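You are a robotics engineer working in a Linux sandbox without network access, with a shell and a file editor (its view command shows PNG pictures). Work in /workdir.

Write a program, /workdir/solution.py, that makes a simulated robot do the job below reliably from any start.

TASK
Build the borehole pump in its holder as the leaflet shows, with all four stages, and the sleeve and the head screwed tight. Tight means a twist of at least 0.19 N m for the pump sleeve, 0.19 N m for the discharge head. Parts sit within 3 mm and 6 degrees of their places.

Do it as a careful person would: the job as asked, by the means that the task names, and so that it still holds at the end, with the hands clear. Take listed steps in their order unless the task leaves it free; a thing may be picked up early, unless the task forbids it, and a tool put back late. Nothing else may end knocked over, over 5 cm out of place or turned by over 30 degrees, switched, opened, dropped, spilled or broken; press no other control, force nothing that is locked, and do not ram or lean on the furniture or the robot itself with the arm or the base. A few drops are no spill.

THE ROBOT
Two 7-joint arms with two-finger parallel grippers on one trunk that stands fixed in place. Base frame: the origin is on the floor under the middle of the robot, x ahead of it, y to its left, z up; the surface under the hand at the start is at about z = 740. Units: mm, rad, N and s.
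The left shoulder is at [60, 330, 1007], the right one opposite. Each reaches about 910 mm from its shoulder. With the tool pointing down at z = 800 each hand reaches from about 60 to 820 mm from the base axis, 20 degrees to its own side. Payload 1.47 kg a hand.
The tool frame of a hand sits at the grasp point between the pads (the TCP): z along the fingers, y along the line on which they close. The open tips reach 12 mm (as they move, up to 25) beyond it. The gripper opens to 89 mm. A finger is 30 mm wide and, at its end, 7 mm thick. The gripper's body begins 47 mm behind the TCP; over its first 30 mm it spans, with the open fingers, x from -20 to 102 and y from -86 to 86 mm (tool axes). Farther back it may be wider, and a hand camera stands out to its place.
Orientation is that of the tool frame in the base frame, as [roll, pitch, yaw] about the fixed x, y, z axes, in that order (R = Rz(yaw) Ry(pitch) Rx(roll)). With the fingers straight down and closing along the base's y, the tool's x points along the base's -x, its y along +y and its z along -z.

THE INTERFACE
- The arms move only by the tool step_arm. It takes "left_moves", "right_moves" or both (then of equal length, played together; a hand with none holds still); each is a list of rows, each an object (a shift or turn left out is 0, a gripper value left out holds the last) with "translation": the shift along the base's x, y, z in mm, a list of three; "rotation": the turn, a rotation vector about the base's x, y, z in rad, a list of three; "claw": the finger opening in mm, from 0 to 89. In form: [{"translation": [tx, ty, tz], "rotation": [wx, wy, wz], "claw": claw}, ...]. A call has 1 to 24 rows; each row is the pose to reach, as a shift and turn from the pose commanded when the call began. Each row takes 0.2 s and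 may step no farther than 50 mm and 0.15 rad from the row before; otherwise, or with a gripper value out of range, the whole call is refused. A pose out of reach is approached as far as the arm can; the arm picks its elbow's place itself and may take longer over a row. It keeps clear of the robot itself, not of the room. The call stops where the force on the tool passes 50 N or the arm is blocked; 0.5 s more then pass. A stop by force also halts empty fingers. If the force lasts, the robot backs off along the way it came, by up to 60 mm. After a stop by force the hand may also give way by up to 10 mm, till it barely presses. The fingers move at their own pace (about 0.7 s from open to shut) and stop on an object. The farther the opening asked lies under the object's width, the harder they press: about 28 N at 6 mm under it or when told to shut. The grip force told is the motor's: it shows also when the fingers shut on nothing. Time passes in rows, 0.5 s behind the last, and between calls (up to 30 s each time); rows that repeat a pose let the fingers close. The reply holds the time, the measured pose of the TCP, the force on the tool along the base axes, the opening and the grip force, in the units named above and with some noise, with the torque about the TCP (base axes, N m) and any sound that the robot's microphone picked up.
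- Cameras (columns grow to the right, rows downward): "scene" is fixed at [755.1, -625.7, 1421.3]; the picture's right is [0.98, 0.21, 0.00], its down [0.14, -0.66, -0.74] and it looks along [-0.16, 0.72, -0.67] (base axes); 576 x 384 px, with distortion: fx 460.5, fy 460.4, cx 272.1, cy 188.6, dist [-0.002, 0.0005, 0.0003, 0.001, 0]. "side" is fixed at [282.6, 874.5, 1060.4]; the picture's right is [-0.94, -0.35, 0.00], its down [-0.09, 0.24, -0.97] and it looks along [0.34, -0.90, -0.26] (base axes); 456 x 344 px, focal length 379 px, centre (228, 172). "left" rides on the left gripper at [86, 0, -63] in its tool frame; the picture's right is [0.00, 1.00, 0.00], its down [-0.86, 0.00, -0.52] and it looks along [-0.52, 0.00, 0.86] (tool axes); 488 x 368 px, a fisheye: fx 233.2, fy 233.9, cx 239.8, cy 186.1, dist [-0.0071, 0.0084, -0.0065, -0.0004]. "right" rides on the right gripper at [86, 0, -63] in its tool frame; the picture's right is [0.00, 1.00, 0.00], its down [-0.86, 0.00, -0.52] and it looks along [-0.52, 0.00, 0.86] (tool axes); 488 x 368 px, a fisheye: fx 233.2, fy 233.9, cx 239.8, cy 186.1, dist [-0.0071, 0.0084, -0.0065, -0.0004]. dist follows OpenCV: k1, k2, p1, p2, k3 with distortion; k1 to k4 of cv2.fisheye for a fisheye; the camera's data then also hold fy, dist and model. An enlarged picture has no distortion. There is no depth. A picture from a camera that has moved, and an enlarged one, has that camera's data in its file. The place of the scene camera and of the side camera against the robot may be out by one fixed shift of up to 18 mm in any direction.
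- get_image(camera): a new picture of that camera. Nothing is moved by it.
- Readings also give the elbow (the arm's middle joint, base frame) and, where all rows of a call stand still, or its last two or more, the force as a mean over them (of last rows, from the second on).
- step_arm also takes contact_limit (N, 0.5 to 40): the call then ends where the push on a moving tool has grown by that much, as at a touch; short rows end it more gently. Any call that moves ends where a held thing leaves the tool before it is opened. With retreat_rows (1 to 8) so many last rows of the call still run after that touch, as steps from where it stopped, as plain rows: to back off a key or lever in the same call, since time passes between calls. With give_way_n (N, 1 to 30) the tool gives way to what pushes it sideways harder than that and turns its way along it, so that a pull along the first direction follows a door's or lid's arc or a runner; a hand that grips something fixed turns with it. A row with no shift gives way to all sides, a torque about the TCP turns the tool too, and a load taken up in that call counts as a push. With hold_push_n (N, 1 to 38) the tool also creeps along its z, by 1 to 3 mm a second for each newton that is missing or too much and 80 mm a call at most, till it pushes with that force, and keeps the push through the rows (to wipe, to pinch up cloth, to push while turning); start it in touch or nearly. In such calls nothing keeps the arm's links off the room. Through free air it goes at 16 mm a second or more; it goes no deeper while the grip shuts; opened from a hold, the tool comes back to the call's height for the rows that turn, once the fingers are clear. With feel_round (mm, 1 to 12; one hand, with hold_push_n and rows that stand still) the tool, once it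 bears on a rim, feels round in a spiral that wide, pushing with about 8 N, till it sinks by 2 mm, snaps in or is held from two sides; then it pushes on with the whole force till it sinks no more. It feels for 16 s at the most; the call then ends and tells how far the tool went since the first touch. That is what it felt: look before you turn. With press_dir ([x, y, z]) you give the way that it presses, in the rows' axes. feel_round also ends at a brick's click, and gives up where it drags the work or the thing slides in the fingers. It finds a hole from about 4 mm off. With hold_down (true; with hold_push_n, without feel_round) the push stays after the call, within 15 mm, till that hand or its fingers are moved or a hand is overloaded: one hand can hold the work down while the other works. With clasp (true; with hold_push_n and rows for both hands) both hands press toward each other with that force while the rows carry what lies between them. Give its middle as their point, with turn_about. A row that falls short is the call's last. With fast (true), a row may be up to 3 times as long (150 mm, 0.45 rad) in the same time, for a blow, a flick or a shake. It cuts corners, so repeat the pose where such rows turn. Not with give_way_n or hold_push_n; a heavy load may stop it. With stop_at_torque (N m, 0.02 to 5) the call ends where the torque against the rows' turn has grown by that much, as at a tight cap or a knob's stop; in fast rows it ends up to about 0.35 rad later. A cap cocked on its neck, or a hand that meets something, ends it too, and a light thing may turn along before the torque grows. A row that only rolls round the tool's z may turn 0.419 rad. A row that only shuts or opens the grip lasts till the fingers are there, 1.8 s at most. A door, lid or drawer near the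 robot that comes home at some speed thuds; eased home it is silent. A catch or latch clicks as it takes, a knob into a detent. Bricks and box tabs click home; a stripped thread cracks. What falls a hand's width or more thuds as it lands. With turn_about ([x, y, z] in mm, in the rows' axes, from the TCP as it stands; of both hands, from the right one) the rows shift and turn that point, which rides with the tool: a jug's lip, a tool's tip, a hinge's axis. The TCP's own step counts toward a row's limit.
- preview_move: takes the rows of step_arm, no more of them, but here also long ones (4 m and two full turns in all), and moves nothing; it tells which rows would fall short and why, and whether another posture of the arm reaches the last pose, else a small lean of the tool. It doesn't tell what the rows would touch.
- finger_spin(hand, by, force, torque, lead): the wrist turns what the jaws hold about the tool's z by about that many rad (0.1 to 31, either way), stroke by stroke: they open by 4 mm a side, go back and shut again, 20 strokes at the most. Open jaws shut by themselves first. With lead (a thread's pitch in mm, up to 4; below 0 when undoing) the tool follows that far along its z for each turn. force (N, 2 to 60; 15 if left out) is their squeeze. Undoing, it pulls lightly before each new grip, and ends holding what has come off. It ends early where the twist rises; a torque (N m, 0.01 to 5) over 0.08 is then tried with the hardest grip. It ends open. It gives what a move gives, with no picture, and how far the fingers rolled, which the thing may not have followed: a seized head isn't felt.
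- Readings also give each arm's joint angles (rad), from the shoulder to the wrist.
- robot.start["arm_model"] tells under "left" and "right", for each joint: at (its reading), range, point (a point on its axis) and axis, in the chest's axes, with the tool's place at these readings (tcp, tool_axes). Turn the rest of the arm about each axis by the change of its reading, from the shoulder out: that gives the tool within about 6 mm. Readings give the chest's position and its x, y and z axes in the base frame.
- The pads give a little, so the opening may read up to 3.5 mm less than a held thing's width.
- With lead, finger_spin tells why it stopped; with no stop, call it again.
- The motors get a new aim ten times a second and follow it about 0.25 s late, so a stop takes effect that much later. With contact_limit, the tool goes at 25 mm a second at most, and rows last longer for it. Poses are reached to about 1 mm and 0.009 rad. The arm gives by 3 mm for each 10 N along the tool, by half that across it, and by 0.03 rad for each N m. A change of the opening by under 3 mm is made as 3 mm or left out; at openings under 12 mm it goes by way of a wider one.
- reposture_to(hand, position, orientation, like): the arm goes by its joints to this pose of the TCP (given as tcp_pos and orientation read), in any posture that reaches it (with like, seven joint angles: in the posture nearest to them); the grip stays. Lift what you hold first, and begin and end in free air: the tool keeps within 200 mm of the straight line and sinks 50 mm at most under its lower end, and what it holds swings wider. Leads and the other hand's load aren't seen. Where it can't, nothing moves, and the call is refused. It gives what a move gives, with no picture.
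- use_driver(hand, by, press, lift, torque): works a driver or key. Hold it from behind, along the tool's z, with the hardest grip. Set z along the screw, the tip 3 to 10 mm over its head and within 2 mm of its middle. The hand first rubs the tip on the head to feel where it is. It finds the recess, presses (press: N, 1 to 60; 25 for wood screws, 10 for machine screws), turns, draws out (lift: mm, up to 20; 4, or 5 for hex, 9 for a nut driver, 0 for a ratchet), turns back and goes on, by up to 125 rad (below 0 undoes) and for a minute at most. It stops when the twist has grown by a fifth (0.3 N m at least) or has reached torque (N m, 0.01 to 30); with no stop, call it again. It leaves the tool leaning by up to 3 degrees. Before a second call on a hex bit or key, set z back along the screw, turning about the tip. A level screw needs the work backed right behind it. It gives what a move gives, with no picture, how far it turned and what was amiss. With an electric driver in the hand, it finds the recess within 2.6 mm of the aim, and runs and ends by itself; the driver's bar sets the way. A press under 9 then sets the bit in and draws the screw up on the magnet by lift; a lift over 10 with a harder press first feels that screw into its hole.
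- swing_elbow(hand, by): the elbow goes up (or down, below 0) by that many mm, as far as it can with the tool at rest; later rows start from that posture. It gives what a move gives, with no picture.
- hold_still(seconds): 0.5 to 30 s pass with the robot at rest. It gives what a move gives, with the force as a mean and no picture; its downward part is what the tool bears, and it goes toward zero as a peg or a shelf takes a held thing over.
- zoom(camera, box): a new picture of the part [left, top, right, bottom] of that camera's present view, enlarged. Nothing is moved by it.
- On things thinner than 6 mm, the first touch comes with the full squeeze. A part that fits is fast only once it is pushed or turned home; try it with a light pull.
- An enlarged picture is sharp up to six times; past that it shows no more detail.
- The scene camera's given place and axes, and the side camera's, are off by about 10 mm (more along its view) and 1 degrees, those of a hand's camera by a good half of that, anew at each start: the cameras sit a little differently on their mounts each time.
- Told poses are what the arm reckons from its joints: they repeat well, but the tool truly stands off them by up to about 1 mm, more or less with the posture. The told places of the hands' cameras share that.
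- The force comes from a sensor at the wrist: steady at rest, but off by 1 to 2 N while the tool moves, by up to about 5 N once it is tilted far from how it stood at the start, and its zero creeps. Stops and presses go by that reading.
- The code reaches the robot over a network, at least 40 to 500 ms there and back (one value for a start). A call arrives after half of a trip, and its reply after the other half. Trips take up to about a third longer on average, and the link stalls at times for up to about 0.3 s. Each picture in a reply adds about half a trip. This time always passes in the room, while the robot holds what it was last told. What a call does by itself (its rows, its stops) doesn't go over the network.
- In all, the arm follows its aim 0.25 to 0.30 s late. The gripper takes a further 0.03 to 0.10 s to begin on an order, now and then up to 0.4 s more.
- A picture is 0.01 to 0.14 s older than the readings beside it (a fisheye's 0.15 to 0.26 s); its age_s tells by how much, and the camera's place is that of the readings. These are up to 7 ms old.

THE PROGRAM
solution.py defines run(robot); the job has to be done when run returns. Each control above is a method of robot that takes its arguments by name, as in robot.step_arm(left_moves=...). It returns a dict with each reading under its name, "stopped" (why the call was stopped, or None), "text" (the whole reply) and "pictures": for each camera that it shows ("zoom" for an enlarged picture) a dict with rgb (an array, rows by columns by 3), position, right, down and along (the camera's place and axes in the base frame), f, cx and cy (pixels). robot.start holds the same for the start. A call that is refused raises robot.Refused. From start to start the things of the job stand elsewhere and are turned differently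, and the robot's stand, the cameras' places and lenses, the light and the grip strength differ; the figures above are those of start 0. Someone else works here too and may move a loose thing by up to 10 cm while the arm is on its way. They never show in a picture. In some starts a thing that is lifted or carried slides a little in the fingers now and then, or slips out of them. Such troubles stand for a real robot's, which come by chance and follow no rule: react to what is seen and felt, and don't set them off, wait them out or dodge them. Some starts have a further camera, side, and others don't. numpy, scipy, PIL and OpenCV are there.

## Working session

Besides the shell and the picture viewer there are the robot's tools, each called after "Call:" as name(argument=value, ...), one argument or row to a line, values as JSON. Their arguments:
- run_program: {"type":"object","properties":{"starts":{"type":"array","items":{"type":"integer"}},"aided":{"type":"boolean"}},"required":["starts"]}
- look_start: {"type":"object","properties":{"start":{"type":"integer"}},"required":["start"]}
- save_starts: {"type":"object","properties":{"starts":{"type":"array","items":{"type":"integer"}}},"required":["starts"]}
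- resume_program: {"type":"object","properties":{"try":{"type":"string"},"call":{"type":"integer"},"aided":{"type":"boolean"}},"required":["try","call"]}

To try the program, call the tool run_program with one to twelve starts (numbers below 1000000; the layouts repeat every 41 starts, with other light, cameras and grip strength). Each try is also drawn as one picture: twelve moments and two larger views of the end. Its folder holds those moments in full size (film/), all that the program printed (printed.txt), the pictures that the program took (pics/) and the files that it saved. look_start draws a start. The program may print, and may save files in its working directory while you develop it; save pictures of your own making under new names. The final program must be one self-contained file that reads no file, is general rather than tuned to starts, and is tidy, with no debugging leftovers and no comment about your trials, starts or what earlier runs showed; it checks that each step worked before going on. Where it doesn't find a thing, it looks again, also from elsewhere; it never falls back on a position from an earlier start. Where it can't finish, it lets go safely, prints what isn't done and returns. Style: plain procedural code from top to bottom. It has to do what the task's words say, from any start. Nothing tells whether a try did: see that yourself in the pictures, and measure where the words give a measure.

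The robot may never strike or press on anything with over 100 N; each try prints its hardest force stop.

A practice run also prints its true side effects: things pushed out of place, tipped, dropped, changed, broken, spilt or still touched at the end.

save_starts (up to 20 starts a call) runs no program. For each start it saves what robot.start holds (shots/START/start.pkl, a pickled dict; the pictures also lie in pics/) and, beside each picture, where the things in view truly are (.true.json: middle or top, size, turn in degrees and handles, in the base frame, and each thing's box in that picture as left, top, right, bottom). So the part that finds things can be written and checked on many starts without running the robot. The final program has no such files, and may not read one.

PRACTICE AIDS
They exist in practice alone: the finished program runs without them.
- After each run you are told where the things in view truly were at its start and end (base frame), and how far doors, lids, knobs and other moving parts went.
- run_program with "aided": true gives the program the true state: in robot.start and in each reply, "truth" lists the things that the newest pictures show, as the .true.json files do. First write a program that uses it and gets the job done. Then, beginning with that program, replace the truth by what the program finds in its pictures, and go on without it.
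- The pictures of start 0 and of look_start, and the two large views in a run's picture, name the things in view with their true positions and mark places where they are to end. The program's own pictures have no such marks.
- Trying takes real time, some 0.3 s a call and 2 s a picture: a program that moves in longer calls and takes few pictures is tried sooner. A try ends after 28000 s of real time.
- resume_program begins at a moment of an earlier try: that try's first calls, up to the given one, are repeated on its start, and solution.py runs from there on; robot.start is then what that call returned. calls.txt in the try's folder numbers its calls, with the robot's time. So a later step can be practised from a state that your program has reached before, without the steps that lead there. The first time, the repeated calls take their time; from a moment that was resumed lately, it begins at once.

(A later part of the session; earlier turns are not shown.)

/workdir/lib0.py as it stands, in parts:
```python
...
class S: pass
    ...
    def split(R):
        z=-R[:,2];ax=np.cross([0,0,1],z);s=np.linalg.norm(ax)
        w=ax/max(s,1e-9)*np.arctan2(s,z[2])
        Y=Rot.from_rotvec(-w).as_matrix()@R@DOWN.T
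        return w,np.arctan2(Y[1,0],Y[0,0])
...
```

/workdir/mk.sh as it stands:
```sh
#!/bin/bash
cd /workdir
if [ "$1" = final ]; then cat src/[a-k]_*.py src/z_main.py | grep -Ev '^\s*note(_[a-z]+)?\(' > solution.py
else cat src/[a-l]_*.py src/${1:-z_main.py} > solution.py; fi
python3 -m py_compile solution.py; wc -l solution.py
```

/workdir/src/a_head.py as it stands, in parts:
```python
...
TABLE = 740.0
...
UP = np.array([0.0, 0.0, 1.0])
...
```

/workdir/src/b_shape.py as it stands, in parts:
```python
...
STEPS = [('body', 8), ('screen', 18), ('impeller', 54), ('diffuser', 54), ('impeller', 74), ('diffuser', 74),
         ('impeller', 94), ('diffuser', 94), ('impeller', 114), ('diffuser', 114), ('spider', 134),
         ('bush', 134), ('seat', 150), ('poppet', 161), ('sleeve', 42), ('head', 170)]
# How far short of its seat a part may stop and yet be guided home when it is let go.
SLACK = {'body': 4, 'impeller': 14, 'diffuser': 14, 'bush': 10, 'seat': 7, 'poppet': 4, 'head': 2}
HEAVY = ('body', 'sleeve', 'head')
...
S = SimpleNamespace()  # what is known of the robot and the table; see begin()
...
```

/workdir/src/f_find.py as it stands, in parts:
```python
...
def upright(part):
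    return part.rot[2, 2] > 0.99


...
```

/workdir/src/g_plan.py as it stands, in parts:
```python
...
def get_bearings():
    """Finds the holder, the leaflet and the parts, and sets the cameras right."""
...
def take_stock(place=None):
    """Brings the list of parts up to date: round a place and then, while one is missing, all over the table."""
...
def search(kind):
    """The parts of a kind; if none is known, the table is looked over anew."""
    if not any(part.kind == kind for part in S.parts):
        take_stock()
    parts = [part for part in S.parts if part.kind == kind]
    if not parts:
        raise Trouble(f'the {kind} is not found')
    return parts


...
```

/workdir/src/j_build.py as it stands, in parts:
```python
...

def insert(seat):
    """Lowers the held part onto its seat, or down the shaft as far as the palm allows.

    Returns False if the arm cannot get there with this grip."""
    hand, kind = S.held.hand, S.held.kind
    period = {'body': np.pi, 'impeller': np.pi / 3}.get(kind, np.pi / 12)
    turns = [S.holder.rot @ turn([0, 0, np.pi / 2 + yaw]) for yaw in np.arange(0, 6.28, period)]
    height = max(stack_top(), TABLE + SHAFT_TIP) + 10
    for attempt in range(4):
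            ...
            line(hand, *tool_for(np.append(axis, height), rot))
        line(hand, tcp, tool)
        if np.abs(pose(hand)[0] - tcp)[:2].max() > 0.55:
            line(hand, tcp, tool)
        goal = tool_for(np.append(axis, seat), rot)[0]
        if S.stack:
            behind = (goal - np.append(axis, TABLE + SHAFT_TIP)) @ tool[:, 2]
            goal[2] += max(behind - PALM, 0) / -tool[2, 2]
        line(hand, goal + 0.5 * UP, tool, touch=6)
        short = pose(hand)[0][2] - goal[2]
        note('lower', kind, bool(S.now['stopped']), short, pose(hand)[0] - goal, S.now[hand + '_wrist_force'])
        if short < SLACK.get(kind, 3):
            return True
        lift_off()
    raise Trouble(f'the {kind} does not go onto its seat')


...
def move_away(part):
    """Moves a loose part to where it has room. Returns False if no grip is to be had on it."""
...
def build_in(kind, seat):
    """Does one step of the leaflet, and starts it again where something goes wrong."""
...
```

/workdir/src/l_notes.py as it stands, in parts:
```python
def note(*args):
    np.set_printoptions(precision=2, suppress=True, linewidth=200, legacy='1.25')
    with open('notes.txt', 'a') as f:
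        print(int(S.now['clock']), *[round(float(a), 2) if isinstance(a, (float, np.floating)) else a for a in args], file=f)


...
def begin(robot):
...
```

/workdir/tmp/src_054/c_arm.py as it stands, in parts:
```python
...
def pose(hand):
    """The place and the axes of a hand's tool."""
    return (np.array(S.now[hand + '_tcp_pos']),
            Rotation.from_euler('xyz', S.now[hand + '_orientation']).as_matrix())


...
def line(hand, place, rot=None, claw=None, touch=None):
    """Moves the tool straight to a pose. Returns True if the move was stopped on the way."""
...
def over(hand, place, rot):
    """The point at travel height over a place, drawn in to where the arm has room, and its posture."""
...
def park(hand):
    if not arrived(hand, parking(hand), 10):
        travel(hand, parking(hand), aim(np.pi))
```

Call:
run_program(
  starts=[100001,100002,100003,100004,100005,100006,100007,100008],
  aided=true,
)

```text
start 100001: the program ran to its end; ended at 1366 s after 678 calls; force stops 0; side effects: none; picture: runs/062_start100001/film.png
truly, at the start (base frame, mm): inlet body middle [675.0, 74.0, 813.0], turned 171.0 degrees; inlet screen middle [508.0, 302.0, 752.0], turned 139.0 degrees; stage impeller middle [497.0, 101.0, 749.0], turned -107.0 degrees; stage diffuser middle [550.0, -82.0, 750.0], turned -15.0 degrees; stage impeller middle [720.0, 206.0, 749.0], turned 99.0 degrees; stage diffuser middle [511.0, -198.0, 750.0], turned 109.0 degrees; stage impeller middle [467.0, -77.0, 749.0], turned -142.0 degrees; stage diffuser middle [447.0, -324.0, 750.0], turned 28.0 degrees; stage impeller middle [635.0, 199.0, 749.0], turned 90.0 degrees; stage diffuser middle [705.0, -332.0, 750.0], turned -125.0 degrees; bearing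 spider middle [454.0, 392.0, 748.0], turned -147.0 degrees; flanged shaft bush middle [460.0, 193.0, 752.0], turned 67.0 degrees; valve seat middle [307.0, -78.0, 749.0], turned 152.0 degrees; valve poppet middle [540.0, 168.0, 754.0], turned 51.0 degrees; pump sleeve middle [662.0, -62.0, 769.0], turned 17.0 degrees; discharge head middle [710.0, -206.0, 762.0], turned 118.0 degrees
truly, at the end (base frame, mm): inlet body middle [570.0, 30.0, 821.0], turned 89.0 degrees; inlet screen middle [570.0, 29.0, 770.0], turned -78.0 degrees; stage impeller middle [570.0, 30.0, 803.0], turned -33.0 degrees; stage diffuser middle [570.0, 30.0, 804.0], turned 59.0 degrees; stage impeller middle [570.0, 30.0, 843.0], turned -150.0 degrees; stage diffuser middle [570.0, 30.0, 844.0], turned -149.0 degrees; stage impeller middle [570.0, 29.0, 863.0], turned -30.0 degrees; stage diffuser middle [570.0, 30.0, 864.0], turned 102.0 degrees; stage impeller middle [570.0, 30.0, 823.0], turned 149.0 degrees; stage diffuser middle [570.0, 29.0, 824.0], turned -9.0 degrees; bearing spider middle [570.0, 30.0, 882.0], turned -97.0 degrees; flanged shaft bush middle [570.0, 30.0, 886.0], turned 155.0 degrees; valve seat middle [570.0, 30.0, 899.0], turned 94.0 degrees; valve poppet middle [570.0, 30.0, 915.0], turned 174.0 degrees; pump sleeve middle [570.0, 30.0, 850.0], turned -31.0 degrees; discharge head middle [570.0, 30.0, 932.0], turned -124.0 degrees
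Trying again: the impeller slipped out of the fingers.
Trying again: the spider slipped out of the fingers.
Trying again: the seat slipped out of the fingers.
Trying again: the poppet slipped out of the fingers.
Trying again: the sleeve is no longer where it was.
Trying again: the head is caught on the pump.
The pump is built, with the sleeve and the head screwed tight.

start 100002: the program ran to its end; ended at 1424 s after 785 calls; force stops 0; side effects: none; picture: runs/062_start100002/film.png
truly, at the start (base frame, mm): inlet body middle [498.0, 360.0, 813.0], turned 167.0 degrees; inlet screen middle [643.0, 252.0, 752.0], turned 135.0 degrees; stage impeller middle [524.0, 251.0, 749.0], turned -144.0 degrees; stage diffuser middle [498.0, 92.0, 750.0], turned 159.0 degrees; stage impeller middle [576.0, 367.0, 749.0], turned -98.0 degrees; stage diffuser middle [711.0, -137.0, 750.0], turned 145.0 degrees; stage impeller middle [282.0, 317.0, 749.0], turned -149.0 degrees; stage diffuser middle [471.0, -207.0, 750.0], turned -16.0 degrees; stage impeller middle [416.0, 91.0, 749.0], turned 100.0 degrees; stage diffuser middle [534.0, -129.0, 750.0], turned 18.0 degrees; bearing spider middle [721.0, 344.0, 748.0], turned 87.0 degrees; flanged shaft bush middle [683.0, 542.0, 752.0], turned 142.0 degrees; valve seat middle [579.0, -238.0, 749.0], turned -95.0 degrees; valve poppet middle [530.0, -45.0, 754.0], turned -80.0 degrees; pump sleeve middle [656.0, 23.0, 769.0], turned -27.0 degrees; discharge head middle [774.0, -38.0, 762.0], turned 167.0 degrees
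truly, at the end (base frame, mm): inlet body middle [570.0, 130.0, 821.0], turned 89.0 degrees; inlet screen middle [570.0, 130.0, 770.0], turned 116.0 degrees; stage impeller middle [570.0, 130.0, 803.0], turned -36.0 degrees; stage diffuser middle [570.0, 129.0, 804.0], turned 147.0 degrees; stage impeller middle [570.0, 130.0, 823.0], turned -27.0 degrees; stage diffuser middle [570.0, 130.0, 844.0], turned -135.0 degrees; stage impeller middle [570.0, 130.0, 863.0], turned 33.0 degrees; stage diffuser middle [570.0, 130.0, 864.0], turned -59.0 degrees; stage impeller middle [570.0, 130.0, 843.0], turned -143.0 degrees; stage diffuser middle [570.0, 130.0, 824.0], turned 140.0 degrees; bearing spider middle [570.0, 130.0, 882.0], turned 167.0 degrees; flanged shaft bush middle [570.0, 130.0, 886.0], turned 113.0 degrees; valve seat middle [570.0, 130.0, 899.0], turned -36.0 degrees; valve poppet middle [571.0, 130.0, 915.0], turned 3.0 degrees; pump sleeve middle [570.0, 130.0, 850.0], turned -15.0 degrees; discharge head middle [570.0, 130.0, 932.0], turned -179.0 degrees
Trying again: the screen slipped out of the fingers.
Trying again: the diffuser was not gripped.
Trying again: the bush slipped out of the fingers.
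Trying again: the seat slipped out of the fingers.
Trying again: the poppet slipped out of the fingers.
Trying again: the head slipped out of the fingers.
Trying again: the head slipped out of the fingers.
Trying again: the head is caught on the pump.
The pump is built, with the sleeve and the head screwed tight.

start 100003: the program ran to its end; ended at 1401 s after 813 calls; force stops 0; side effects: none; picture: runs/062_start100003/film.png
truly, at the start (base frame, mm): inlet body middle [714.0, 321.0, 813.0], turned -107.0 degrees; inlet screen middle [766.0, 477.0, 752.0], turned 84.0 degrees; stage impeller middle [491.0, 75.0, 749.0], turned 27.0 degrees; stage diffuser middle [670.0, -186.0, 750.0], turned -20.0 degrees; stage impeller middle [790.0, 224.0, 749.0], turned -118.0 degrees; stage diffuser middle [587.0, 65.0, 750.0], turned -102.0 degrees; stage impeller middle [560.0, 147.0, 749.0], turned 11.0 degrees; stage diffuser middle [650.0, -316.0, 750.0], turned -3.0 degrees; stage impeller middle [609.0, 446.0, 749.0], turned 123.0 degrees; stage diffuser middle [733.0, -343.0, 750.0], turned -87.0 degrees; bearing spider middle [517.0, 283.0, 748.0], turned 81.0 degrees; flanged shaft bush middle [681.0, 162.0, 752.0], turned -136.0 degrees; valve seat middle [509.0, -221.0, 749.0], turned 101.0 degrees; valve poppet middle [780.0, -201.0, 754.0], turned -171.0 degrees; pump sleeve middle [857.0, -86.0, 769.0], turned -6.0 degrees; discharge head middle [787.0, 91.0, 762.0], turned 110.0 degrees
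truly, at the end (base frame, mm): inlet body middle [670.0, 80.0, 821.0], turned -91.0 degrees; inlet screen middle [670.0, 80.0, 770.0], turned 59.0 degrees; stage impeller middle [670.0, 80.0, 843.0], turned 89.0 degrees; stage diffuser middle [670.0, 80.0, 864.0], turned -1.0 degrees; stage impeller middle [670.0, 80.0, 863.0], turned -91.0 degrees; stage diffuser middle [671.0, 80.0, 804.0], turned -102.0 degrees; stage impeller middle [670.0, 80.0, 803.0], turned 89.0 degrees; stage diffuser middle [670.0, 80.0, 824.0], turned 102.0 degrees; stage impeller middle [670.0, 80.0, 823.0], turned -150.0 degrees; stage diffuser middle [670.0, 80.0, 844.0], turned 31.0 degrees; bearing spider middle [670.0, 80.0, 882.0], turned 128.0 degrees; flanged shaft bush middle [670.0, 80.0, 886.0], turned -103.0 degrees; valve seat middle [670.0, 80.0, 899.0], turned 56.0 degrees; valve poppet middle [670.0, 80.0, 915.0], turned 68.0 degrees; pump sleeve middle [670.0, 80.0, 850.0], turned -39.0 degrees; discharge head middle [670.0, 80.0, 932.0], turned 134.0 degrees
Trying again: the diffuser was not gripped.
Trying again: the spider slipped out of the fingers.
Trying again: the seat slipped out of the fingers.
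Trying again: the seat slipped out of the fingers.
Trying again: the poppet slipped out of the fingers.
Trying again: the poppet slipped out of the fingers.
Trying again: the sleeve is caught on the pump.
Trying again: the head slipped out of the fingers.
The pump is built, with the sleeve and the head screwed tight.

start 100004: the program ran to its end; ended at 1279 s after 710 calls; force stops 0; side effects: none; picture: runs/062_start100004/film.png
truly, at the start (base frame, mm): inlet body middle [668.0, 62.0, 813.0], turned -139.0 degrees; inlet screen middle [502.0, 511.0, 752.0], turned 36.0 degrees; stage impeller middle [729.0, 185.0, 749.0], turned 95.0 degrees; stage diffuser middle [829.0, -43.0, 750.0], turned -157.0 degrees; stage impeller middle [696.0, 314.0, 749.0], turned 91.0 degrees; stage diffuser middle [760.0, 69.0, 750.0], turned 180.0 degrees; stage impeller middle [498.0, 253.0, 749.0], turned 18.0 degrees; stage diffuser middle [496.0, 7.0, 750.0], turned -119.0 degrees; stage impeller middle [646.0, 453.0, 749.0], turned 87.0 degrees; stage diffuser middle [466.0, 173.0, 750.0], turned 174.0 degrees; bearing spider middle [492.0, 375.0, 748.0], turned 120.0 degrees; flanged shaft bush middle [577.0, 290.0, 752.0], turned 177.0 degrees; valve seat middle [410.0, -71.0, 749.0], turned 64.0 degrees; valve poppet middle [639.0, -28.0, 754.0], turned -116.0 degrees; pump sleeve middle [678.0, -172.0, 769.0], turned 85.0 degrees; discharge head middle [518.0, -217.0, 762.0], turned -7.0 degrees
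truly, at the end (base frame, mm): inlet body middle [570.0, 130.0, 821.0], turned -92.0 degrees; inlet screen middle [570.0, 129.0, 770.0], turned 160.0 degrees; stage impeller middle [570.0, 130.0, 823.0], turned -151.0 degrees; stage diffuser middle [570.0, 130.0, 864.0], turned -128.0 degrees; stage impeller middle [570.0, 130.0, 803.0], turned 149.0 degrees; stage diffuser middle [570.0, 130.0, 844.0], turned 179.0 degrees; stage impeller middle [570.0, 130.0, 863.0], turned 89.0 degrees; stage diffuser middle [570.0, 129.0, 824.0], turned 0.0 degrees; stage impeller middle [570.0, 130.0, 843.0], turned 89.0 degrees; stage diffuser middle [570.0, 129.0, 804.0], turned -87.0 degrees; bearing spider middle [570.0, 130.0, 882.0], turned -109.0 degrees; flanged shaft bush middle [570.0, 130.0, 886.0], turned -16.0 degrees; valve seat middle [570.0, 130.0, 899.0], turned -160.0 degrees; valve poppet middle [570.0, 130.0, 915.0], turned -132.0 degrees; pump sleeve middle [570.0, 130.0, 850.0], turned -92.0 degrees; discharge head middle [570.0, 130.0, 932.0], turned 0.0 degrees
Trying again: the impeller was not gripped.
Trying again: the spider slipped out of the fingers.
Trying again: the bush slipped out of the fingers.
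Trying again: the poppet slipped out of the fingers.
Trying again: the head slipped out of the fingers.
Trying again: the head slipped out of the fingers.
The pump is built, with the sleeve and the head screwed tight.

start 100005: the program ran to its end; ended at 1855 s after 1098 calls; force stops 0; side effects: none; picture: runs/062_start100005/film.png
truly, at the start (base frame, mm): inlet body middle [467.0, 274.0, 813.0], turned 158.0 degrees; inlet screen middle [419.0, 171.0, 752.0], turned 151.0 degrees; stage impeller middle [644.0, 352.0, 749.0], turned -152.0 degrees; stage diffuser middle [464.0, -137.0, 750.0], turned 63.0 degrees; stage impeller middle [520.0, 461.0, 749.0], turned -80.0 degrees; stage diffuser middle [500.0, -43.0, 750.0], turned 46.0 degrees; stage impeller middle [367.0, 82.0, 749.0], turned 163.0 degrees; stage diffuser middle [456.0, -247.0, 750.0], turned -143.0 degrees; stage impeller middle [652.0, 126.0, 749.0], turned 64.0 degrees; stage diffuser middle [542.0, -198.0, 750.0], turned -98.0 degrees; bearing spider middle [612.0, 249.0, 748.0], turned 117.0 degrees; flanged shaft bush middle [543.0, 286.0, 752.0], turned -10.0 degrees; valve seat middle [628.0, -272.0, 749.0], turned 91.0 degrees; valve poppet middle [405.0, -57.0, 754.0], turned -18.0 degrees; pump sleeve middle [663.0, 14.0, 769.0], turned 124.0 degrees; discharge head middle [791.0, -85.0, 762.0], turned 140.0 degrees
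truly, at the end (base frame, mm): inlet body middle [570.0, 79.0, 821.0], turned 90.0 degrees; inlet screen middle [570.0, 80.0, 770.0], turned -14.0 degrees; stage impeller middle [571.0, 79.0, 843.0], turned -90.0 degrees; stage diffuser middle [571.0, 79.0, 824.0], turned -175.0 degrees; stage impeller middle [571.0, 79.0, 823.0], turned -30.0 degrees; stage diffuser middle [384.0, 96.0, 759.0], turned 47.0 degrees; stage impeller middle [367.0, 82.0, 749.0], turned 163.0 degrees; stage diffuser middle [571.0, 80.0, 844.0], turned 156.0 degrees; stage impeller middle [571.0, 79.0, 803.0], turned 28.0 degrees; stage diffuser middle [570.0, 79.0, 804.0], turned 21.0 degrees; bearing spider middle [612.0, 249.0, 748.0], turned 117.0 degrees; flanged shaft bush middle [543.0, 286.0, 752.0], turned -10.0 degrees; valve seat middle [628.0, -272.0, 749.0], turned 91.0 degrees; valve poppet middle [405.0, -57.0, 754.0], turned -18.0 degrees; pump sleeve middle [663.0, 14.0, 769.0], turned 124.0 degrees; discharge head middle [791.0, -85.0, 762.0], turned 140.0 degrees
Trying again: the diffuser slipped out of the fingers.
Trying again: the impeller is not found.
Trying again: the impeller is not found.
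Trying again: the impeller is not found.
Trying again: the impeller is not found.
Trying again: the impeller is not found.
Trying again: the impeller is not found.
Trying again: the impeller is not found.
Trying again: the impeller is not found.
Trying again: the impeller is not found.
Trying again: the impeller is not found.
Stopped: the impeller could not be built in. Not done: impeller, diffuser, spider, bush, seat, poppet, sleeve, head

start 100006: the program ran to its end; ended at 1634 s after 832 calls; force stops 0; side effects: none; picture: runs/062_start100006/film.png
truly, at the start (base frame, mm): inlet body middle [595.0, 365.0, 813.0], turned 167.0 degrees; inlet screen middle [552.0, 86.0, 752.0], turned 63.0 degrees; stage impeller middle [489.0, -6.0, 749.0], turned 40.0 degrees; stage diffuser middle [733.0, -50.0, 750.0], turned 179.0 degrees; stage impeller middle [611.0, 254.0, 749.0], turned 91.0 degrees; stage diffuser middle [645.0, -146.0, 750.0], turned 178.0 degrees; stage impeller middle [384.0, 173.0, 749.0], turned -30.0 degrees; stage diffuser middle [686.0, 109.0, 750.0], turned -58.0 degrees; stage impeller middle [474.0, 178.0, 749.0], turned -27.0 degrees; stage diffuser middle [802.0, -200.0, 750.0], turned 132.0 degrees; bearing spider middle [469.0, 330.0, 748.0], turned -139.0 degrees; flanged shaft bush middle [394.0, 43.0, 752.0], turned 123.0 degrees; valve seat middle [726.0, -371.0, 749.0], turned 169.0 degrees; valve poppet middle [465.0, -393.0, 754.0], turned -82.0 degrees; pump sleeve middle [487.0, -236.0, 769.0], turned -84.0 degrees; discharge head middle [626.0, -241.0, 762.0], turned 76.0 degrees
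truly, at the end (base frame, mm): inlet body middle [570.0, -20.0, 821.0], turned 90.0 degrees; inlet screen middle [569.0, -21.0, 770.0], turned 169.0 degrees; stage impeller middle [570.0, -20.0, 803.0], turned 30.0 degrees; stage diffuser middle [570.0, -20.0, 824.0], turned -117.0 degrees; stage impeller middle [570.0, -20.0, 823.0], turned 147.0 degrees; stage diffuser middle [570.0, -21.0, 804.0], turned -82.0 degrees; stage impeller middle [570.0, -20.0, 863.0], turned 31.0 degrees; stage diffuser middle [570.0, -20.0, 864.0], turned -157.0 degrees; stage impeller middle [570.0, -20.0, 843.0], turned 91.0 degrees; stage diffuser middle [570.0, -20.0, 844.0], turned 175.0 degrees; bearing spider middle [570.0, -20.0, 882.0], turned 13.0 degrees; flanged shaft bush middle [570.0, -20.0, 886.0], turned -143.0 degrees; valve seat middle [569.0, -20.0, 899.0], turned -54.0 degrees; valve poppet middle [569.0, -20.0, 915.0], turned 109.0 degrees; pump sleeve middle [570.0, -20.0, 850.0], turned 71.0 degrees; discharge head middle [570.0, -20.0, 932.0], turned -164.0 degrees
Trying again: the screen slipped out of the fingers.
Trying again: the diffuser slipped out of the fingers.
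Trying again: the spider slipped out of the fingers.
Trying again: the poppet slipped out of the fingers.
Trying again: the sleeve was not gripped.
Trying again: the head is caught on the pump.
The pump is built, with the sleeve and the head screwed tight.

start 100007: the program ran to its end; ended at 1165 s after 639 calls; force stops 0; side effects: none; picture: runs/062_start100007/film.png
truly, at the start (base frame, mm): inlet body middle [529.0, 144.0, 813.0], turned 98.0 degrees; inlet screen middle [651.0, 55.0, 752.0], turned -171.0 degrees; stage impeller middle [464.0, -88.0, 749.0], turned 118.0 degrees; stage diffuser middle [729.0, 29.0, 750.0], turned 171.0 degrees; stage impeller middle [497.0, 55.0, 749.0], turned 59.0 degrees; stage diffuser middle [413.0, -284.0, 750.0], turned 31.0 degrees; stage impeller middle [709.0, 314.0, 749.0], turned 123.0 degrees; stage diffuser middle [847.0, -160.0, 750.0], turned -71.0 degrees; stage impeller middle [588.0, 281.0, 749.0], turned -121.0 degrees; stage diffuser middle [586.0, -316.0, 750.0], turned 172.0 degrees; bearing spider middle [731.0, 167.0, 748.0], turned -27.0 degrees; flanged shaft bush middle [481.0, 285.0, 752.0], turned 78.0 degrees; valve seat middle [703.0, -295.0, 749.0], turned -91.0 degrees; valve poppet middle [445.0, -213.0, 754.0], turned -71.0 degrees; pump sleeve middle [561.0, -190.0, 769.0], turned -175.0 degrees; discharge head middle [700.0, -95.0, 762.0], turned -137.0 degrees
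truly, at the end (base frame, mm): inlet body middle [570.0, -21.0, 821.0], turned 92.0 degrees; inlet screen middle [570.0, -21.0, 770.0], turned -17.0 degrees; stage impeller middle [570.0, -21.0, 823.0], turned -146.0 degrees; stage diffuser middle [570.0, -21.0, 844.0], turned -139.0 degrees; stage impeller middle [570.0, -21.0, 803.0], turned 32.0 degrees; stage diffuser middle [571.0, -21.0, 824.0], turned -39.0 degrees; stage impeller middle [570.0, -21.0, 863.0], turned 154.0 degrees; stage diffuser middle [570.0, -21.0, 864.0], turned -83.0 degrees; stage impeller middle [570.0, -21.0, 843.0], turned -27.0 degrees; stage diffuser middle [570.0, -21.0, 804.0], turned -65.0 degrees; bearing spider middle [570.0, -21.0, 882.0], turned -28.0 degrees; flanged shaft bush middle [570.0, -21.0, 886.0], turned 74.0 degrees; valve seat middle [570.0, -21.0, 899.0], turned 33.0 degrees; valve poppet middle [571.0, -21.0, 915.0], turned -120.0 degrees; pump sleeve middle [570.0, -21.0, 850.0], turned 32.0 degrees; discharge head middle [570.0, -21.0, 932.0], turned 73.0 degrees
Trying again: the spider slipped out of the fingers.
Trying again: the bush slipped out of the fingers.
Trying again: the poppet slipped out of the fingers.
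Trying again: the head slipped out of the fingers.
The pump is built, with the sleeve and the head screwed tight.

start 100008: the program ran to its end; ended at 1515 s after 699 calls; force stops 0; side effects: none; picture: runs/062_start100008/film.png
truly, at the start (base frame, mm): inlet body middle [668.0, 186.0, 813.0], turned 99.0 degrees; inlet screen middle [540.0, 311.0, 752.0], turned -167.0 degrees; stage impeller middle [464.0, 408.0, 749.0], turned -35.0 degrees; stage diffuser middle [400.0, -67.0, 750.0], turned -147.0 degrees; stage impeller middle [521.0, 221.0, 749.0], turned -174.0 degrees; stage diffuser middle [384.0, 46.0, 750.0], turned 86.0 degrees; stage impeller middle [472.0, 150.0, 749.0], turned 78.0 degrees; stage diffuser middle [627.0, -108.0, 750.0], turned -150.0 degrees; stage impeller middle [299.0, 247.0, 749.0], turned -37.0 degrees; stage diffuser middle [784.0, -168.0, 750.0], turned -130.0 degrees; bearing spider middle [603.0, 418.0, 748.0], turned 31.0 degrees; flanged shaft bush middle [683.0, 391.0, 752.0], turned -175.0 degrees; valve seat middle [354.0, -176.0, 749.0], turned 60.0 degrees; valve poppet middle [614.0, -264.0, 754.0], turned 15.0 degrees; pump sleeve middle [813.0, -35.0, 769.0], turned -97.0 degrees; discharge head middle [598.0, -16.0, 762.0], turned -44.0 degrees
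truly, at the end (base frame, mm): inlet body middle [570.0, 80.0, 821.0], turned 90.0 degrees; inlet screen middle [570.0, 79.0, 770.0], turned 177.0 degrees; stage impeller middle [570.0, 80.0, 843.0], turned 30.0 degrees; stage diffuser middle [571.0, 80.0, 804.0], turned -31.0 degrees; stage impeller middle [570.0, 80.0, 823.0], turned -91.0 degrees; stage diffuser middle [570.0, 80.0, 824.0], turned -171.0 degrees; stage impeller middle [570.0, 79.0, 803.0], turned 150.0 degrees; stage diffuser middle [570.0, 80.0, 864.0], turned 100.0 degrees; stage impeller middle [570.0, 80.0, 863.0], turned 151.0 degrees; stage diffuser middle [570.0, 80.0, 844.0], turned -54.0 degrees; bearing spider middle [570.0, 80.0, 882.0], turned -102.0 degrees; flanged shaft bush middle [570.0, 80.0, 886.0], turned 23.0 degrees; valve seat middle [570.0, 80.0, 899.0], turned -15.0 degrees; valve poppet middle [570.0, 80.0, 915.0], turned -130.0 degrees; pump sleeve middle [570.0, 80.0, 850.0], turned -30.0 degrees; discharge head middle [570.0, 80.0, 932.0], turned 74.0 degrees
Trying again: the diffuser slipped out of the fingers.
Trying again: the spider slipped out of the fingers.
Trying again: the bush slipped out of the fingers.
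Trying again: the poppet slipped out of the fingers.
The pump is built, with the sleeve and the head screwed tight.
```

```bash
cd /workdir && for s in 100001 100002 100003 100006; do echo == $s; grep -B3 -A4 "caught" runs/062_start$s/notes.txt | grep -v YAWS | cut -c1-140; t=$(grep caught runs/062_start$s/notes.txt | head -1 | cut -d' ' -f1); awk -v t=$t '$2>t-8 && $2<t+1' runs/062_start$s/trace.txt | sed 's/\[[-0-9., ]*\] \["[^"]*"//' | cut -c1-200; done; grep "YAWS\|BORE" runs/062_start100002/notes.txt | cut -c1-200
```

```text
== 100001
1247 TRUTH head [ 0.86 -1.63 -0.2 ] tilt 0 0.31 yaw 1.86
1247 axis poppet [0.34 2.21] 0.88 [0.4  1.33]
1252 lower head False 2.09 [-0.34 -0.14  2.09] [-0.6, 0.5, 0.1]
1257 TROUBLE the head is caught on the pump
1260 seated head 2.0 0.75 0.75 0.44
1323 spin head 14.0 None [-0.88  0.78 -2.4 ]
1358 spin head 5.11 the twist at the wrist rose to the torque asked for [-1.18  0.98 -3.8 ]
658 1250.0 step r [570.0, 29.9, 970.9] [3.141, 0.0, 0.518] 58.1 [0.5, 0.4, -3.2] ]
659 1252.1 step r [569.9, 29.4, 948.5] [3.139, -0.002, 0.518] 58.1 [-0.6, 0.5, 0.1] ]
660 1253.5 step r [569.7, 28.7, 945.9] [-3.14, 0.01, 0.519] 58.1 [-0.2, 0.8, -4.1] , "stopped in row 3 (right hand): the force on the tool changed by as much as was asked; the commanded pose now lies 
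661 1254.7 step r [571.0, 30.1, 949.9] [-3.135, 0.002, 0.518] 58.1 [0.9, 0.4, -3.5] ]
662 1256.2 step r [570.0, 30.0, 949.2] [-3.135, 0.0, 0.518] 68.9 [0.7, 0.2, 0.3] ]
663 1257.8 step r [570.4, 29.4, 1029.1] [-3.135, 0.0, 0.518] 68.9 [0.6, 0.2, 0.3] ]
== 100002
1315 TRUTH head [-0.78 -0.24  1.99] tilt 0 0.63 yaw 15.38
1315 axis poppet [0.96 1.79] 0.93 [0.04 1.26]
1320 lower head True 2.09 [-0.25 -0.42  2.09] [-1.0, -0.9, -1.1]
1324 TROUBLE the head is caught on the pump
1326 seated head 2.0 0.73 0.73 0.48
1382 spin head 14.0 None [-0.91 -0.8  -3.  ]
1417 spin head 4.89 the twist at the wrist rose to the torque asked for [-0.91 -0.6  -4.  ]
765 1316.8 step l [572.2, 129.5, 969.0] [-3.133, 0.012, -0.262] 55.9 [0.0, -0.7, -2.5] ]
766 1317.8 step l [570.7, 130.1, 970.1] [-3.133, 0.012, -0.262] 55.9 [-0.1, -0.6, -2.2] ]
767 1320.0 step l [571.1, 129.4, 946.7] [-3.14, 0.016, -0.253] 55.9 [-1.0, -0.9, -1.1] , "stopped in row 7 (left hand): the force on the tool changed by as much as was asked; the commanded pose now li
768 1321.1 step l [570.7, 129.4, 946.4] [-3.14, 0.019, -0.251] 55.9 [0.0, -0.4, -3.3] , "stopped in row 3 (left hand): the force on the tool changed by as much as was asked; the commanded pose now lie
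769 1322.2 step l [571.1, 129.5, 946.4] [-3.14, 0.021, -0.253] 55.9 [-1.4, -1.2, -3.9] ]
770 1323.4 step l [572.2, 129.5, 947.5] [-3.14, 0.021, -0.253] 66.7 [-0.2, -0.7, 1.1] ]
771 1324.7 step l [573.2, 128.6, 1027.3] [-3.141, 0.021, -0.253] 66.7 [0.0, -0.5, 1.1] ]
== 100003
1017 TRUTH sleeve [-1.29 -0.74  4.41] tilt 0 0.36 yaw -11.86
1017 axis poppet [ 1.19 -0.32] 0.94 [0.74 0.87]
1027 lower sleeve True 4.69 [-0.06 -0.02  4.69] [-0.1, -0.1, -2.0]
1034 TROUBLE the sleeve is caught on the pump
1036 seated sleeve 2.0 0.68 0.68 0.46
1093 spin sleeve 14.0 None [-0.94  0.45 -2.61]
1129 spin sleeve 5.27 the twist at the wrist rose to the torque asked for [-0.64  0.65 -3.11]
678 1027.8 step l [669.3, 80.0, 920.0] [3.141, -0.258, -0.518] 56.8 [-0.1, -0.1, -2.0] , "stopped in row 9 (left hand): the force on the tool changed by as much as was asked; the commanded pose now li
679 1029.0 step l [668.8, 80.4, 919.1] [-3.14, -0.25, -0.518] 56.8 [0.5, 0.7, -4.9] , "stopped in row 3 (left hand): the force on the tool changed by as much as was asked; the commanded pose now lies 
680 1030.8 step l [669.8, 80.2, 920.2] [-3.14, -0.262, -0.518] 56.8 [0.6, -0.7, -3.9] ]
681 1032.8 step l [669.9, 80.1, 921.0] [-3.14, -0.262, -0.518] 67.6 [0.7, -0.3, -0.6] ]
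682 1034.0 step l [652.0, 90.3, 998.5] [-3.14, -0.264, -0.518] 67.6 [0.4, -0.1, -0.4] ]
== 100006
1522 TRUTH head [ 0.9  -0.29 -0.5 ] tilt 0 0.13 yaw -15.79
1522 axis poppet [1.61 1.16] 0.9 [0.47 0.81]
1526 lower head False 2.4 [-0.15 -0.31  2.4 ] [-0.9, -2.4, 0.2]
1532 TROUBLE the head is caught on the pump
1535 seated head 0.0 0.74 0.74 0.48
1592 spin head 14.0 None [-0.63 -0.02 -2.3 ]
1627 spin head 4.96 the twist at the wrist rose to the torque asked for [ 0.07 -0.72 -3.5 ]
814 1524.3 step r [570.6, -19.9, 971.4] [-3.138, 0.007, 0.522] 55.9 [-0.2, -1.4, -2.8] ]
815 1526.2 step r [570.3, -20.6, 948.9] [3.141, -0.009, 0.529] 55.9 [-0.9, -2.4, 0.2] ]
816 1527.6 step r [569.9, -20.6, 949.2] [-3.14, -0.003, 0.53] 55.9 [-0.8, -2.4, 1.1] , "stopped in row 3 (right hand): the force on the tool changed by as much as was asked; the commanded pose now lie
817 1528.8 step r [571.2, -20.3, 949.2] [-3.138, -0.002, 0.532] 55.9 [-1.5, -2.1, 2.6] ]
818 1531.4 step r [569.5, -20.8, 949.0] [-3.142, 0.002, 0.531] 66.7 [0.0, -0.9, 0.4] ]
819 1532.8 step r [571.1, -20.2, 1027.0] [-3.136, -0.005, 0.53] 66.7 [0.0, -0.8, 0.6] ]
148 YAWS body [('bod', 821, 0.0)]
312 YAWS screen [('bod', 821, 0.0)]
340 BORE error -0.14 -53.0
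352 YAWS impeller [('bod', 821, 0.0), ('imp', 803, -8.0)]
380 YAWS diffuser [('bod', 821, 0.0), ('imp', 803, -6.0)]
403 BORE error 0.86 -8.0
414 YAWS impeller [('bod', 821, 0.0), ('imp', 803, -6.0), ('imp', 823, 0.0)]
447 YAWS diffuser [('bod', 821, 0.0), ('imp', 803, -6.0), ('imp', 823, 0.0)]
470 BORE error -0.47 -169.0
480 YAWS impeller [('bod', 821, 0.0), ('imp', 803, -5.0), ('imp', 823, 0.0), ('imp', 844, 6.0)]
559 YAWS diffuser [('bod', 821, 0.0), ('imp', 803, -5.0), ('imp', 823, 0.0), ('imp', 843, 6.0)]
588 BORE error 0.25 2.0
598 YAWS impeller [('bod', 821, 0.0), ('imp', 803, -5.0), ('imp', 823, 0.0), ('imp', 864, 0.0), ('imp', 843, 6.0)]
632 YAWS diffuser [('bod', 821, 0.0), ('imp', 803, -5.0), ('imp', 823, 0.0), ('imp', 864, 0.0), ('imp', 843, 6.0)]
664 YAWS spider [('bod', 821, 0.0), ('imp', 803, -5.0), ('imp', 823, 0.0), ('imp', 863, 0.0), ('imp', 843, 6.0)]
740 YAWS bush [('bod', 821, 0.0), ('imp', 803, -5.0), ('imp', 823, 0.0), ('imp', 863, 0.0), ('imp', 843, 6.0)]
811 YAWS seat [('bod', 821, 0.0), ('imp', 803, -5.0), ('imp', 823, 0.0), ('imp', 863, 0.0), ('imp', 843, 6.0)]
895 YAWS poppet [('bod', 821, 0.0), ('imp', 803, -5.0), ('imp', 823, 0.0), ('imp', 863, 0.0), ('imp', 843, 6.0)]
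983 YAWS sleeve [('bod', 821, 0.0), ('imp', 803, -5.0), ('imp', 823, 0.0), ('imp', 863, 0.0), ('imp', 843, 5.0)]
1077 YAWS sleeve [('bod', 821, -2.0), ('imp', 803, -6.0), ('imp', 823, 2.0), ('imp', 863, 2.0), ('imp', 843, 7.0)]
1326 YAWS head [('bod', 821, -2.0), ('imp', 803, -6.0), ('imp', 823, 2.0), ('imp', 863, 2.0), ('imp', 843, 7.0)]
1421 YAWS head [('bod', 821, -1.0), ('imp', 803, -6.0), ('imp', 823, 3.0), ('imp', 863, 3.0), ('imp', 843, 7.0)]
```

```bash
cd /workdir && awk '/INJECT/{f=1} f' runs/062_start100005/notes.txt | grep -v YAWS | grep -v TRUTH| cut -c1-150 | head -60
```

```text
282 INJECT drop diffuser
287 TROUBLE the diffuser slipped out of the fingers
295 missing 0 ['impeller', 'diffuser']
295 stray impeller 362.0 74.0 0.33
295 stray impeller 764.0 160.0 0.33
295 stray impeller 682.0 90.0 0.09
295 stray impeller 604.0 -38.0 0.08
295 stray impeller 248.0 0.0 0.07
295 stray impeller 452.0 -94.0 0.07
295 stray impeller 458.0 394.0 0.06
295 stray impeller 536.0 150.0 0.06
311 pose impeller 0.31 [384.66  69.26 739.67] 119.03
311 stray diffuser 382.0 96.0 0.79
311 stray diffuser 594.0 128.0 0.12
311 stray diffuser 546.0 128.0 0.11
311 stray diffuser 544.0 34.0 0.11
311 stray diffuser 590.0 30.0 0.11
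333 pose diffuser 0.8 [384.54  95.88 760.78] 24.55
375 missing 40 ['impeller']
375 stray impeller 364.0 66.0 0.22
375 stray impeller 930.0 30.0 0.22
375 stray impeller 802.0 14.0 0.2
375 stray impeller 920.0 432.0 0.18
375 stray impeller 848.0 24.0 0.14
375 stray impeller 750.0 364.0 0.13
394 pose impeller 0.4 [366.82  84.01 736.82] 175.2
434 missing -40 ['impeller']
434 stray impeller 814.0 20.0 0.3
434 stray impeller 362.0 66.0 0.27
434 stray impeller 928.0 70.0 0.17
434 stray impeller 750.0 416.0 0.14
434 stray impeller 750.0 360.0 0.13
434 stray impeller 958.0 30.0 0.11
452 pose impeller 0.4 [367.87  82.86 733.19] 176.05
452 plan (0.0, 'right')
467 locate diffuser 0.77 0.81 [-1.57 -2.47  0.  ]
474 grip diffuser 50.4 [-0.03  0.27 -0.19] 0.15
484 held diffuser [ 0.95 -0.46  0.    0.  ] [ 1.25 -0.41 -0.55  0.01] [0.84 0.82]
484 axis tip [0.67 0.77] 0.9
491 lower diffuser False 0.2 [-0.12 -0.31  0.2 ] [0.5, 0.7, 0.4]
496 seated diffuser -1.0 0.7 0.7 0.25
496 plan (0.0, 'left')
508 locate impeller 0.84 0.85 [-0.41 -0.42  0.  ]
515 grip impeller 39.6 [0.11 0.32 0.35] 0.09
524 held impeller [-0.57 -0.06  0.    0.  ] [-1.52 -0.03  0.97 -0.02] [0.61 0.68]
526 bore 0.73 [-0.4  0.2  0. ] 38.96 [-0.27  0.08] 39.35
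526 BORE error -0.85 -50.0
526 axis tip [ 0.44 -0.99] 0.92
535 lower impeller False 0.8 [0.13 0.09 0.8 ] [-0.5, -0.1, -0.1]
540 seated impeller 1.0 0.73 0.73 0.37
540 plan (0.0, 'left')
549 locate diffuser 0.76 0.77 [-1.83 -0.27  0.  ]
556 grip diffuser 48.8 [-0.07 -0.13  1.41] 0.19
565 held diffuser [-0.38  0.15  0.    0.  ] [ 0.26  0.3  -0.95  0.02] [0.71 0.75]
565 axis tip [ 0.66 -1.13] 0.89
572 lower diffuser False 0.1 [-0.02 -0.21  0.1 ] [-0.4, -0.1, 0.0]
578 seated diffuser -2.0 0.54 0.54 0.21
578 plan (0.0, 'left')
586 locate impeller 0.86 0.87 [-1.21  0.88  0.  ]
593 grip impeller 40.0 [ 0.81 -0.08  0.65] 0.24
```

```bash
cd /workdir && for d in runs/05[68]_* runs/06[02]_*; do [ -f $d/notes.txt ] && echo $d $(grep YAWS $d/notes.txt | tail -1 | tr -d "()',[]" | awk '{b=0; for(i=4;i<=NF;i+=3) if($i=="bod") b=$(i+2); for(i=4;i<=NF;i+=3) if($i=="imp") printf "%d:%d ", $(i+1), $(i+2)-b; print "body", b}'); done; awk '$1>300 && $1<355' runs/062_start100002/notes.txt | cut -c1-160;  awk '$1>445 && $1<482' runs/062_start100002/notes.txt | cut -c1-160
```

```text
runs/058_start100016 803:2 843:-1 863:0 823:2 body -1.0
runs/058_start100018 823:-1 803:-2 843:0 863:0 body -1.0
runs/058_start100019 803:0 823:-1 863:-1 843:0 body 1.0
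runs/058_start245 823:1 803:1 863:0 843:1 body -2.0
runs/058_start250 843:1 863:1 803:3 823:2 body -1.0
runs/060_start100023 863:2 823:1 843:0 803:1 body -2.0
runs/060_start100027 803:0 843:0 823:4 863:1 body -1.0
runs/060_start100028 823:-3 843:0 863:0 803:-1 body 0.0
runs/060_start100030 843:0 803:2 823:-1 863:1 body -1.0
runs/062_start100001 803:-2 843:1 863:1 823:0 body -1.0
runs/062_start100002 803:-5 823:4 863:4 843:8 body -1.0
runs/062_start100003 843:0 863:0 803:0 823:1 body -1.0
runs/062_start100004 823:1 803:1 863:1 843:1 body -2.0
runs/062_start100005 843:0 823:0 803:-2 body 0.0
runs/062_start100006 803:0 823:-3 863:1 843:1 body 0.0
runs/062_start100007 823:2 803:0 863:2 843:1 body 2.0
runs/062_start100008 843:0 823:-1 803:0 863:1 body 0.0
307 lower screen False 0.87 [-0.02  0.    0.87] [-0.1, 0.2, -0.6]
312 YAWS screen [('bod', 821, 0.0)]
312 seated screen 2.0 0.65 0.65 0.51
312 plan (0.0, 'left')
324 locate impeller 0.77 0.82 [-0.48 -1.17  0.  ]
329 grip impeller 39.7 [ 0.08 -0.03  0.95] 0.12
338 held impeller [-1.75 -0.1   0.01  0.  ] [ 0.27 -0.37 -1.97 -0.01] [0.72 0.79]
338 TRUTH impeller [ 2.25  0.95 -0.2 ] tilt 0 0.31 yaw 23.7
340 bore 0.63 [-0.6  0.   0. ] 36.67 [-0.56 -0.05] 36.16
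340 BORE error -0.14 -53.0
340 axis tip [-0.16  0.78] 0.81
347 lower impeller False 0.3 [-0.97 -0.49  0.3 ] [-1.2, -0.7, 0.4]
352 YAWS impeller [('bod', 821, 0.0), ('imp', 803, -8.0)]
352 seated impeller 5.0 0.62 0.58 0.38
352 plan (-1.581768290094455, 'left')
447 YAWS diffuser [('bod', 821, 0.0), ('imp', 803, -6.0), ('imp', 823, 0.0)]
447 seated diffuser 2.0 0.56 0.56 0.26
447 plan (0.031083467910179963, 'left')
454 locate impeller 0.82 0.84 [-5.03 -2.07  0.  ]
460 grip impeller 39.2 [ 0.13  0.17 -0.05] 0.12
468 held impeller [-1.56 -0.77 -0.01  0.  ] [-0.35 -0.72 -1.24 -0.02] [0.74 0.72]
468 TRUTH impeller [ 1.4   0.03 -0.3 ] tilt 0 0.23 yaw 19.18
470 bore 0.56 [-0.8 -0.2  0. ] 38.96 [-0.84 -0.23] 40.34
470 BORE error -0.47 -169.0
470 axis tip [0.34 1.3 ] 0.89
475 lower impeller False 0.7 [-0.32  0.52  0.7 ] [-1.3, -0.3, 0.6]
480 YAWS impeller [('bod', 821, 0.0), ('imp', 803, -5.0), ('imp', 823, 0.0), ('imp', 844, 6.0)]
480 seated impeller 4.0 0.69 0.66 0.39
480 plan (0.65, 'right')
```

```bash
cd /workdir && cat > t45.py <<'EOF'
import glob,re,numpy as np
rows=[]
for f in sorted(glob.glob('runs/05[68]_*/notes.txt')+glob.glob('runs/06[02]_*/notes.txt')):
    L=open(f).read().splitlines();tr=[l for l in open(f.replace('notes','trace'))]
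    n=0
    for i,l in enumerate(L):
        if 'YAWS impeller' in l:
            Y=eval(l[l.index('['):]);b=[y for y in Y if y[0]=='bod'];imp=sorted([y for y in Y if y[0]=='imp'],key=lambda y:y[1])
            low=[k for k in L[:i] if 'lower impeller' in k]
            if not b or not imp or not low or int(l.split()[0])-int(low[-1].split()[0])>10: continue
            low=low[-1];t=int(low.split()[0])
            k=max(j for j,x in enumerate(tr) if int(float(x.split()[1]))<=t)
            g=lambda x:[eval(m) for m in re.findall(r'\[[-0-9., ]+\]',x)[:3]]
            while 'step' not in tr[k] or g(tr[k])[0][2]>g(tr[k-1])[0][2]-5: k-=1
            p,o,F=g(tr[k]);p0,o0,F0=g(tr[k-1]);p1,o1,F1=g(tr[k+1])
            bore=[k for k in L[:i] if 'BORE' in k][-1].split()[3]
            rows.append((abs(imp[-1][2]-b[0][2]),f[5:20],imp[-1][1],imp[-1][2]-b[0][2],bore,np.subtract(F,F0).round(1),np.subtract(F,F1).round(1),round(np.degrees(o[2]-o0[2]),1),round(np.degrees(o1[2]-o[2]),1),tr[k].split()[3]))
for r in sorted(rows,key=lambda r:-r[0])[:30]: print(*r[1:])
print(len(rows),np.mean([np.hypot(*r[6][:2]) for r in rows if r[0]<2]))
EOF
python3 t45.py
```

```text
062_start100002 803 -8.0 -0.14 [-1.3 -0.2  0. ] [-1.3 -0.2 -0.3] 0.0 0.5 l
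062_start100003 803 -7.0 -0.14 [-0.8  0.4 -0.3] [-0.5  0.2 -0.5] -0.6 0.0 l
062_start100002 844 6.0 -0.47 [-1.3  0.3  0.2] [-1.4  0.2  0.1] -0.1 0.0 l
058_start100016 803 4.0 0.44 [0.3 0.  0.1] [ 0.2  0.1 -0.1] 0.0 0.0 l
060_start100023 844 -4.0 -0.52 [-0.7  0.9  0.6] [-0.7  1.2  0.3] 0.0 0.0 l
062_start100006 823 -4.0 -0.04 [0.1 0.  0.2] [ 0.   0.1 -0.1] -0.5 0.0 l
058_start100016 823 3.0 0.36 [-0.9 -0.2  0.1] [-1.1 -0.3 -0.3] -0.5 0.0 l
058_start100018 803 -3.0 -0.91 [0.1 0.2 0. ] [ 0.  -0.1  0. ] 0.1 0.0 l
060_start100027 823 3.0 -0.58 [ 0.1  0.  -0.3] [-0.1  0.  -0.4] -0.3 0.0 l
060_start100028 823 -3.0 -0.42 [ 0.  -0.1  0.2] [-0.1 -0.2  0.3] 0.5 0.0 l
062_start100001 803 -3.0 -0.2 [-1.4 -0.4  0.4] [-1.4 -0.3  0.2] -0.5 0.0 r
058_start100018 844 2.0 0.56 [-1.2  0.3  0.8] [-1.2  0.5  0.2] -0.5 0.0 l
058_start100018 864 -2.0 -0.21 [-0.7  0.3 -0.4] [-0.5  0.  -0.4] 0.0 0.0 l
058_start250/no 803 2.0 -0.19 [ 0.1 -0.1  0.4] [ 0.   0.1 -0.2] 0.0 0.0 l
060_start100023 864 2.0 0.18 [-0.9 -0.8 -0.5] [-1.5 -0.5 -0.6] 0.0 0.0 r
060_start100028 803 -2.0 0.53 [ 0.4 -0.1 -0.4] [ 0.   0.  -0.1] 0.0 0.0 l
060_start100030 823 -2.0 0.2 [-0.3 -0.5  0.3] [-0.1 -0.2  0. ] 0.0 0.0 l
062_start100005 803 -2.0 -0.25 [1.1 1.1 0.6] [1.1 1.3 0.3] 0.0 0.0 l
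062_start100007 823 2.0 0.75 [-0.9  1.2  0.4] [-0.7  1.2  0.4] -0.5 0.0 l
058_start100019 864 1.0 0.54 [ 0.1  0.  -0.1] [0.1 0.  0. ] -0.1 0.0 l
058_start245/no 843 -1.0 0.47 [-0.1  0.2  0.4] [-0.1  0.1  0. ] -0.2 -0.2 l
058_start250/no 823 1.0 -0.38 [ 0.4 -0.1  0.3] [0.1 0.  0. ] 0.0 0.0 l
058_start250/no 864 1.0 -0.46 [-0.9  0.8  0.4] [-0.8  1.   0. ] -0.6 0.0 l
060_start100027 803 -1.0 0.28 [-0.1  0.5  0.2] [-0.1  0.6 -0.2] 0.2 0.0 l
060_start100027 864 1.0 0.47 [-0.5  0.4 -0.5] [-0.1  0.6 -0.3] 0.0 -0.1 l
060_start100030 803 1.0 0.4 [-0.6 -0.1  0.2] [-0.3  0.1 -0.1] 0.1 0.0 l
060_start100030 864 1.0 -0.95 [-1.1  1.3  0.3] [-1.1  1.4  0.1] 0.0 0.0 l
062_start100001 844 -1.0 -0.04 [ 0.4  0.  -0.1] [ 0.2 -0.3  0. ] 0.5 0.0 l
062_start100003 823 1.0 0.23 [-0.2  0.   0. ] [ 0.1  0.  -0.2] 0.5 0.0 l
062_start100004 844 1.0 0.55 [-0.6  1.9  0.3] [-1.   1.8  0. ] -0.4 0.0 l
67 0.7420351541201896
```

```bash
cd /workdir && python3 - <<'EOF'
def sub(f,a,b):
    s=open(f).read();assert s.count(a)==1,(f,a,s.count(a));open(f,'w').write(s.replace(a,b))
sub('src/b_shape.py',"'poppet': 4, 'head': 2}","'poppet': 4, 'head': 2.5}")
sub('src/g_plan.py','''    """The parts of a kind; if none is known, the table is looked over anew."""
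    if not any(part.kind == kind for part in S.parts):
        take_stock()
''','''    """The parts of a kind. If none is known, a fallen part that may hide one is moved and the table looked over."""
    if not any(part.kind == kind for part in S.parts):
        fallen = [part for part in S.parts if part.kind != 'sleeve' and not upright(part)]
        if not (fallen and move_away(fallen[0])):
            take_stock()
''')
sub('src/j_build.py','''def insert(seat):''','''def ease_off(hand, free):
    """Gives way sideways till the wrist's force is as in free air, so that the held part leans on nothing."""
    for _ in range(4):
        push = np.subtract(S.now[hand + '_wrist_force'], free) * [1, 1, 0]
        note('ease', push, pose(hand)[0])
        if np.linalg.norm(push) < 0.5:
            return
        line(hand, pose(hand)[0] + 0.5 * push / np.linalg.norm(push))


def insert(seat):''')
sub('src/j_build.py','''        line(hand, goal + 0.5 * UP, tool, touch=6)
''','''        free = S.now[hand + '_wrist_force']
        line(hand, goal + 0.5 * UP, tool, touch=6)
''')
sub('src/j_build.py','''        if short < SLACK.get(kind, 3):
            return True
''','''        if short < SLACK.get(kind, 3):
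            if kind == 'impeller':
                ease_off(hand, free)
            return True
''')
EOF
cat > src/y_part.py <<'EOF'


def run(robot):
    begin(robot)
    get_bearings()
    for kind, seat in STEPS[:10]:
        build_in(kind, TABLE + seat)
    park('left')
    park('right')
EOF
./mk.sh y_part.py
```

```text
1696 solution.py
```

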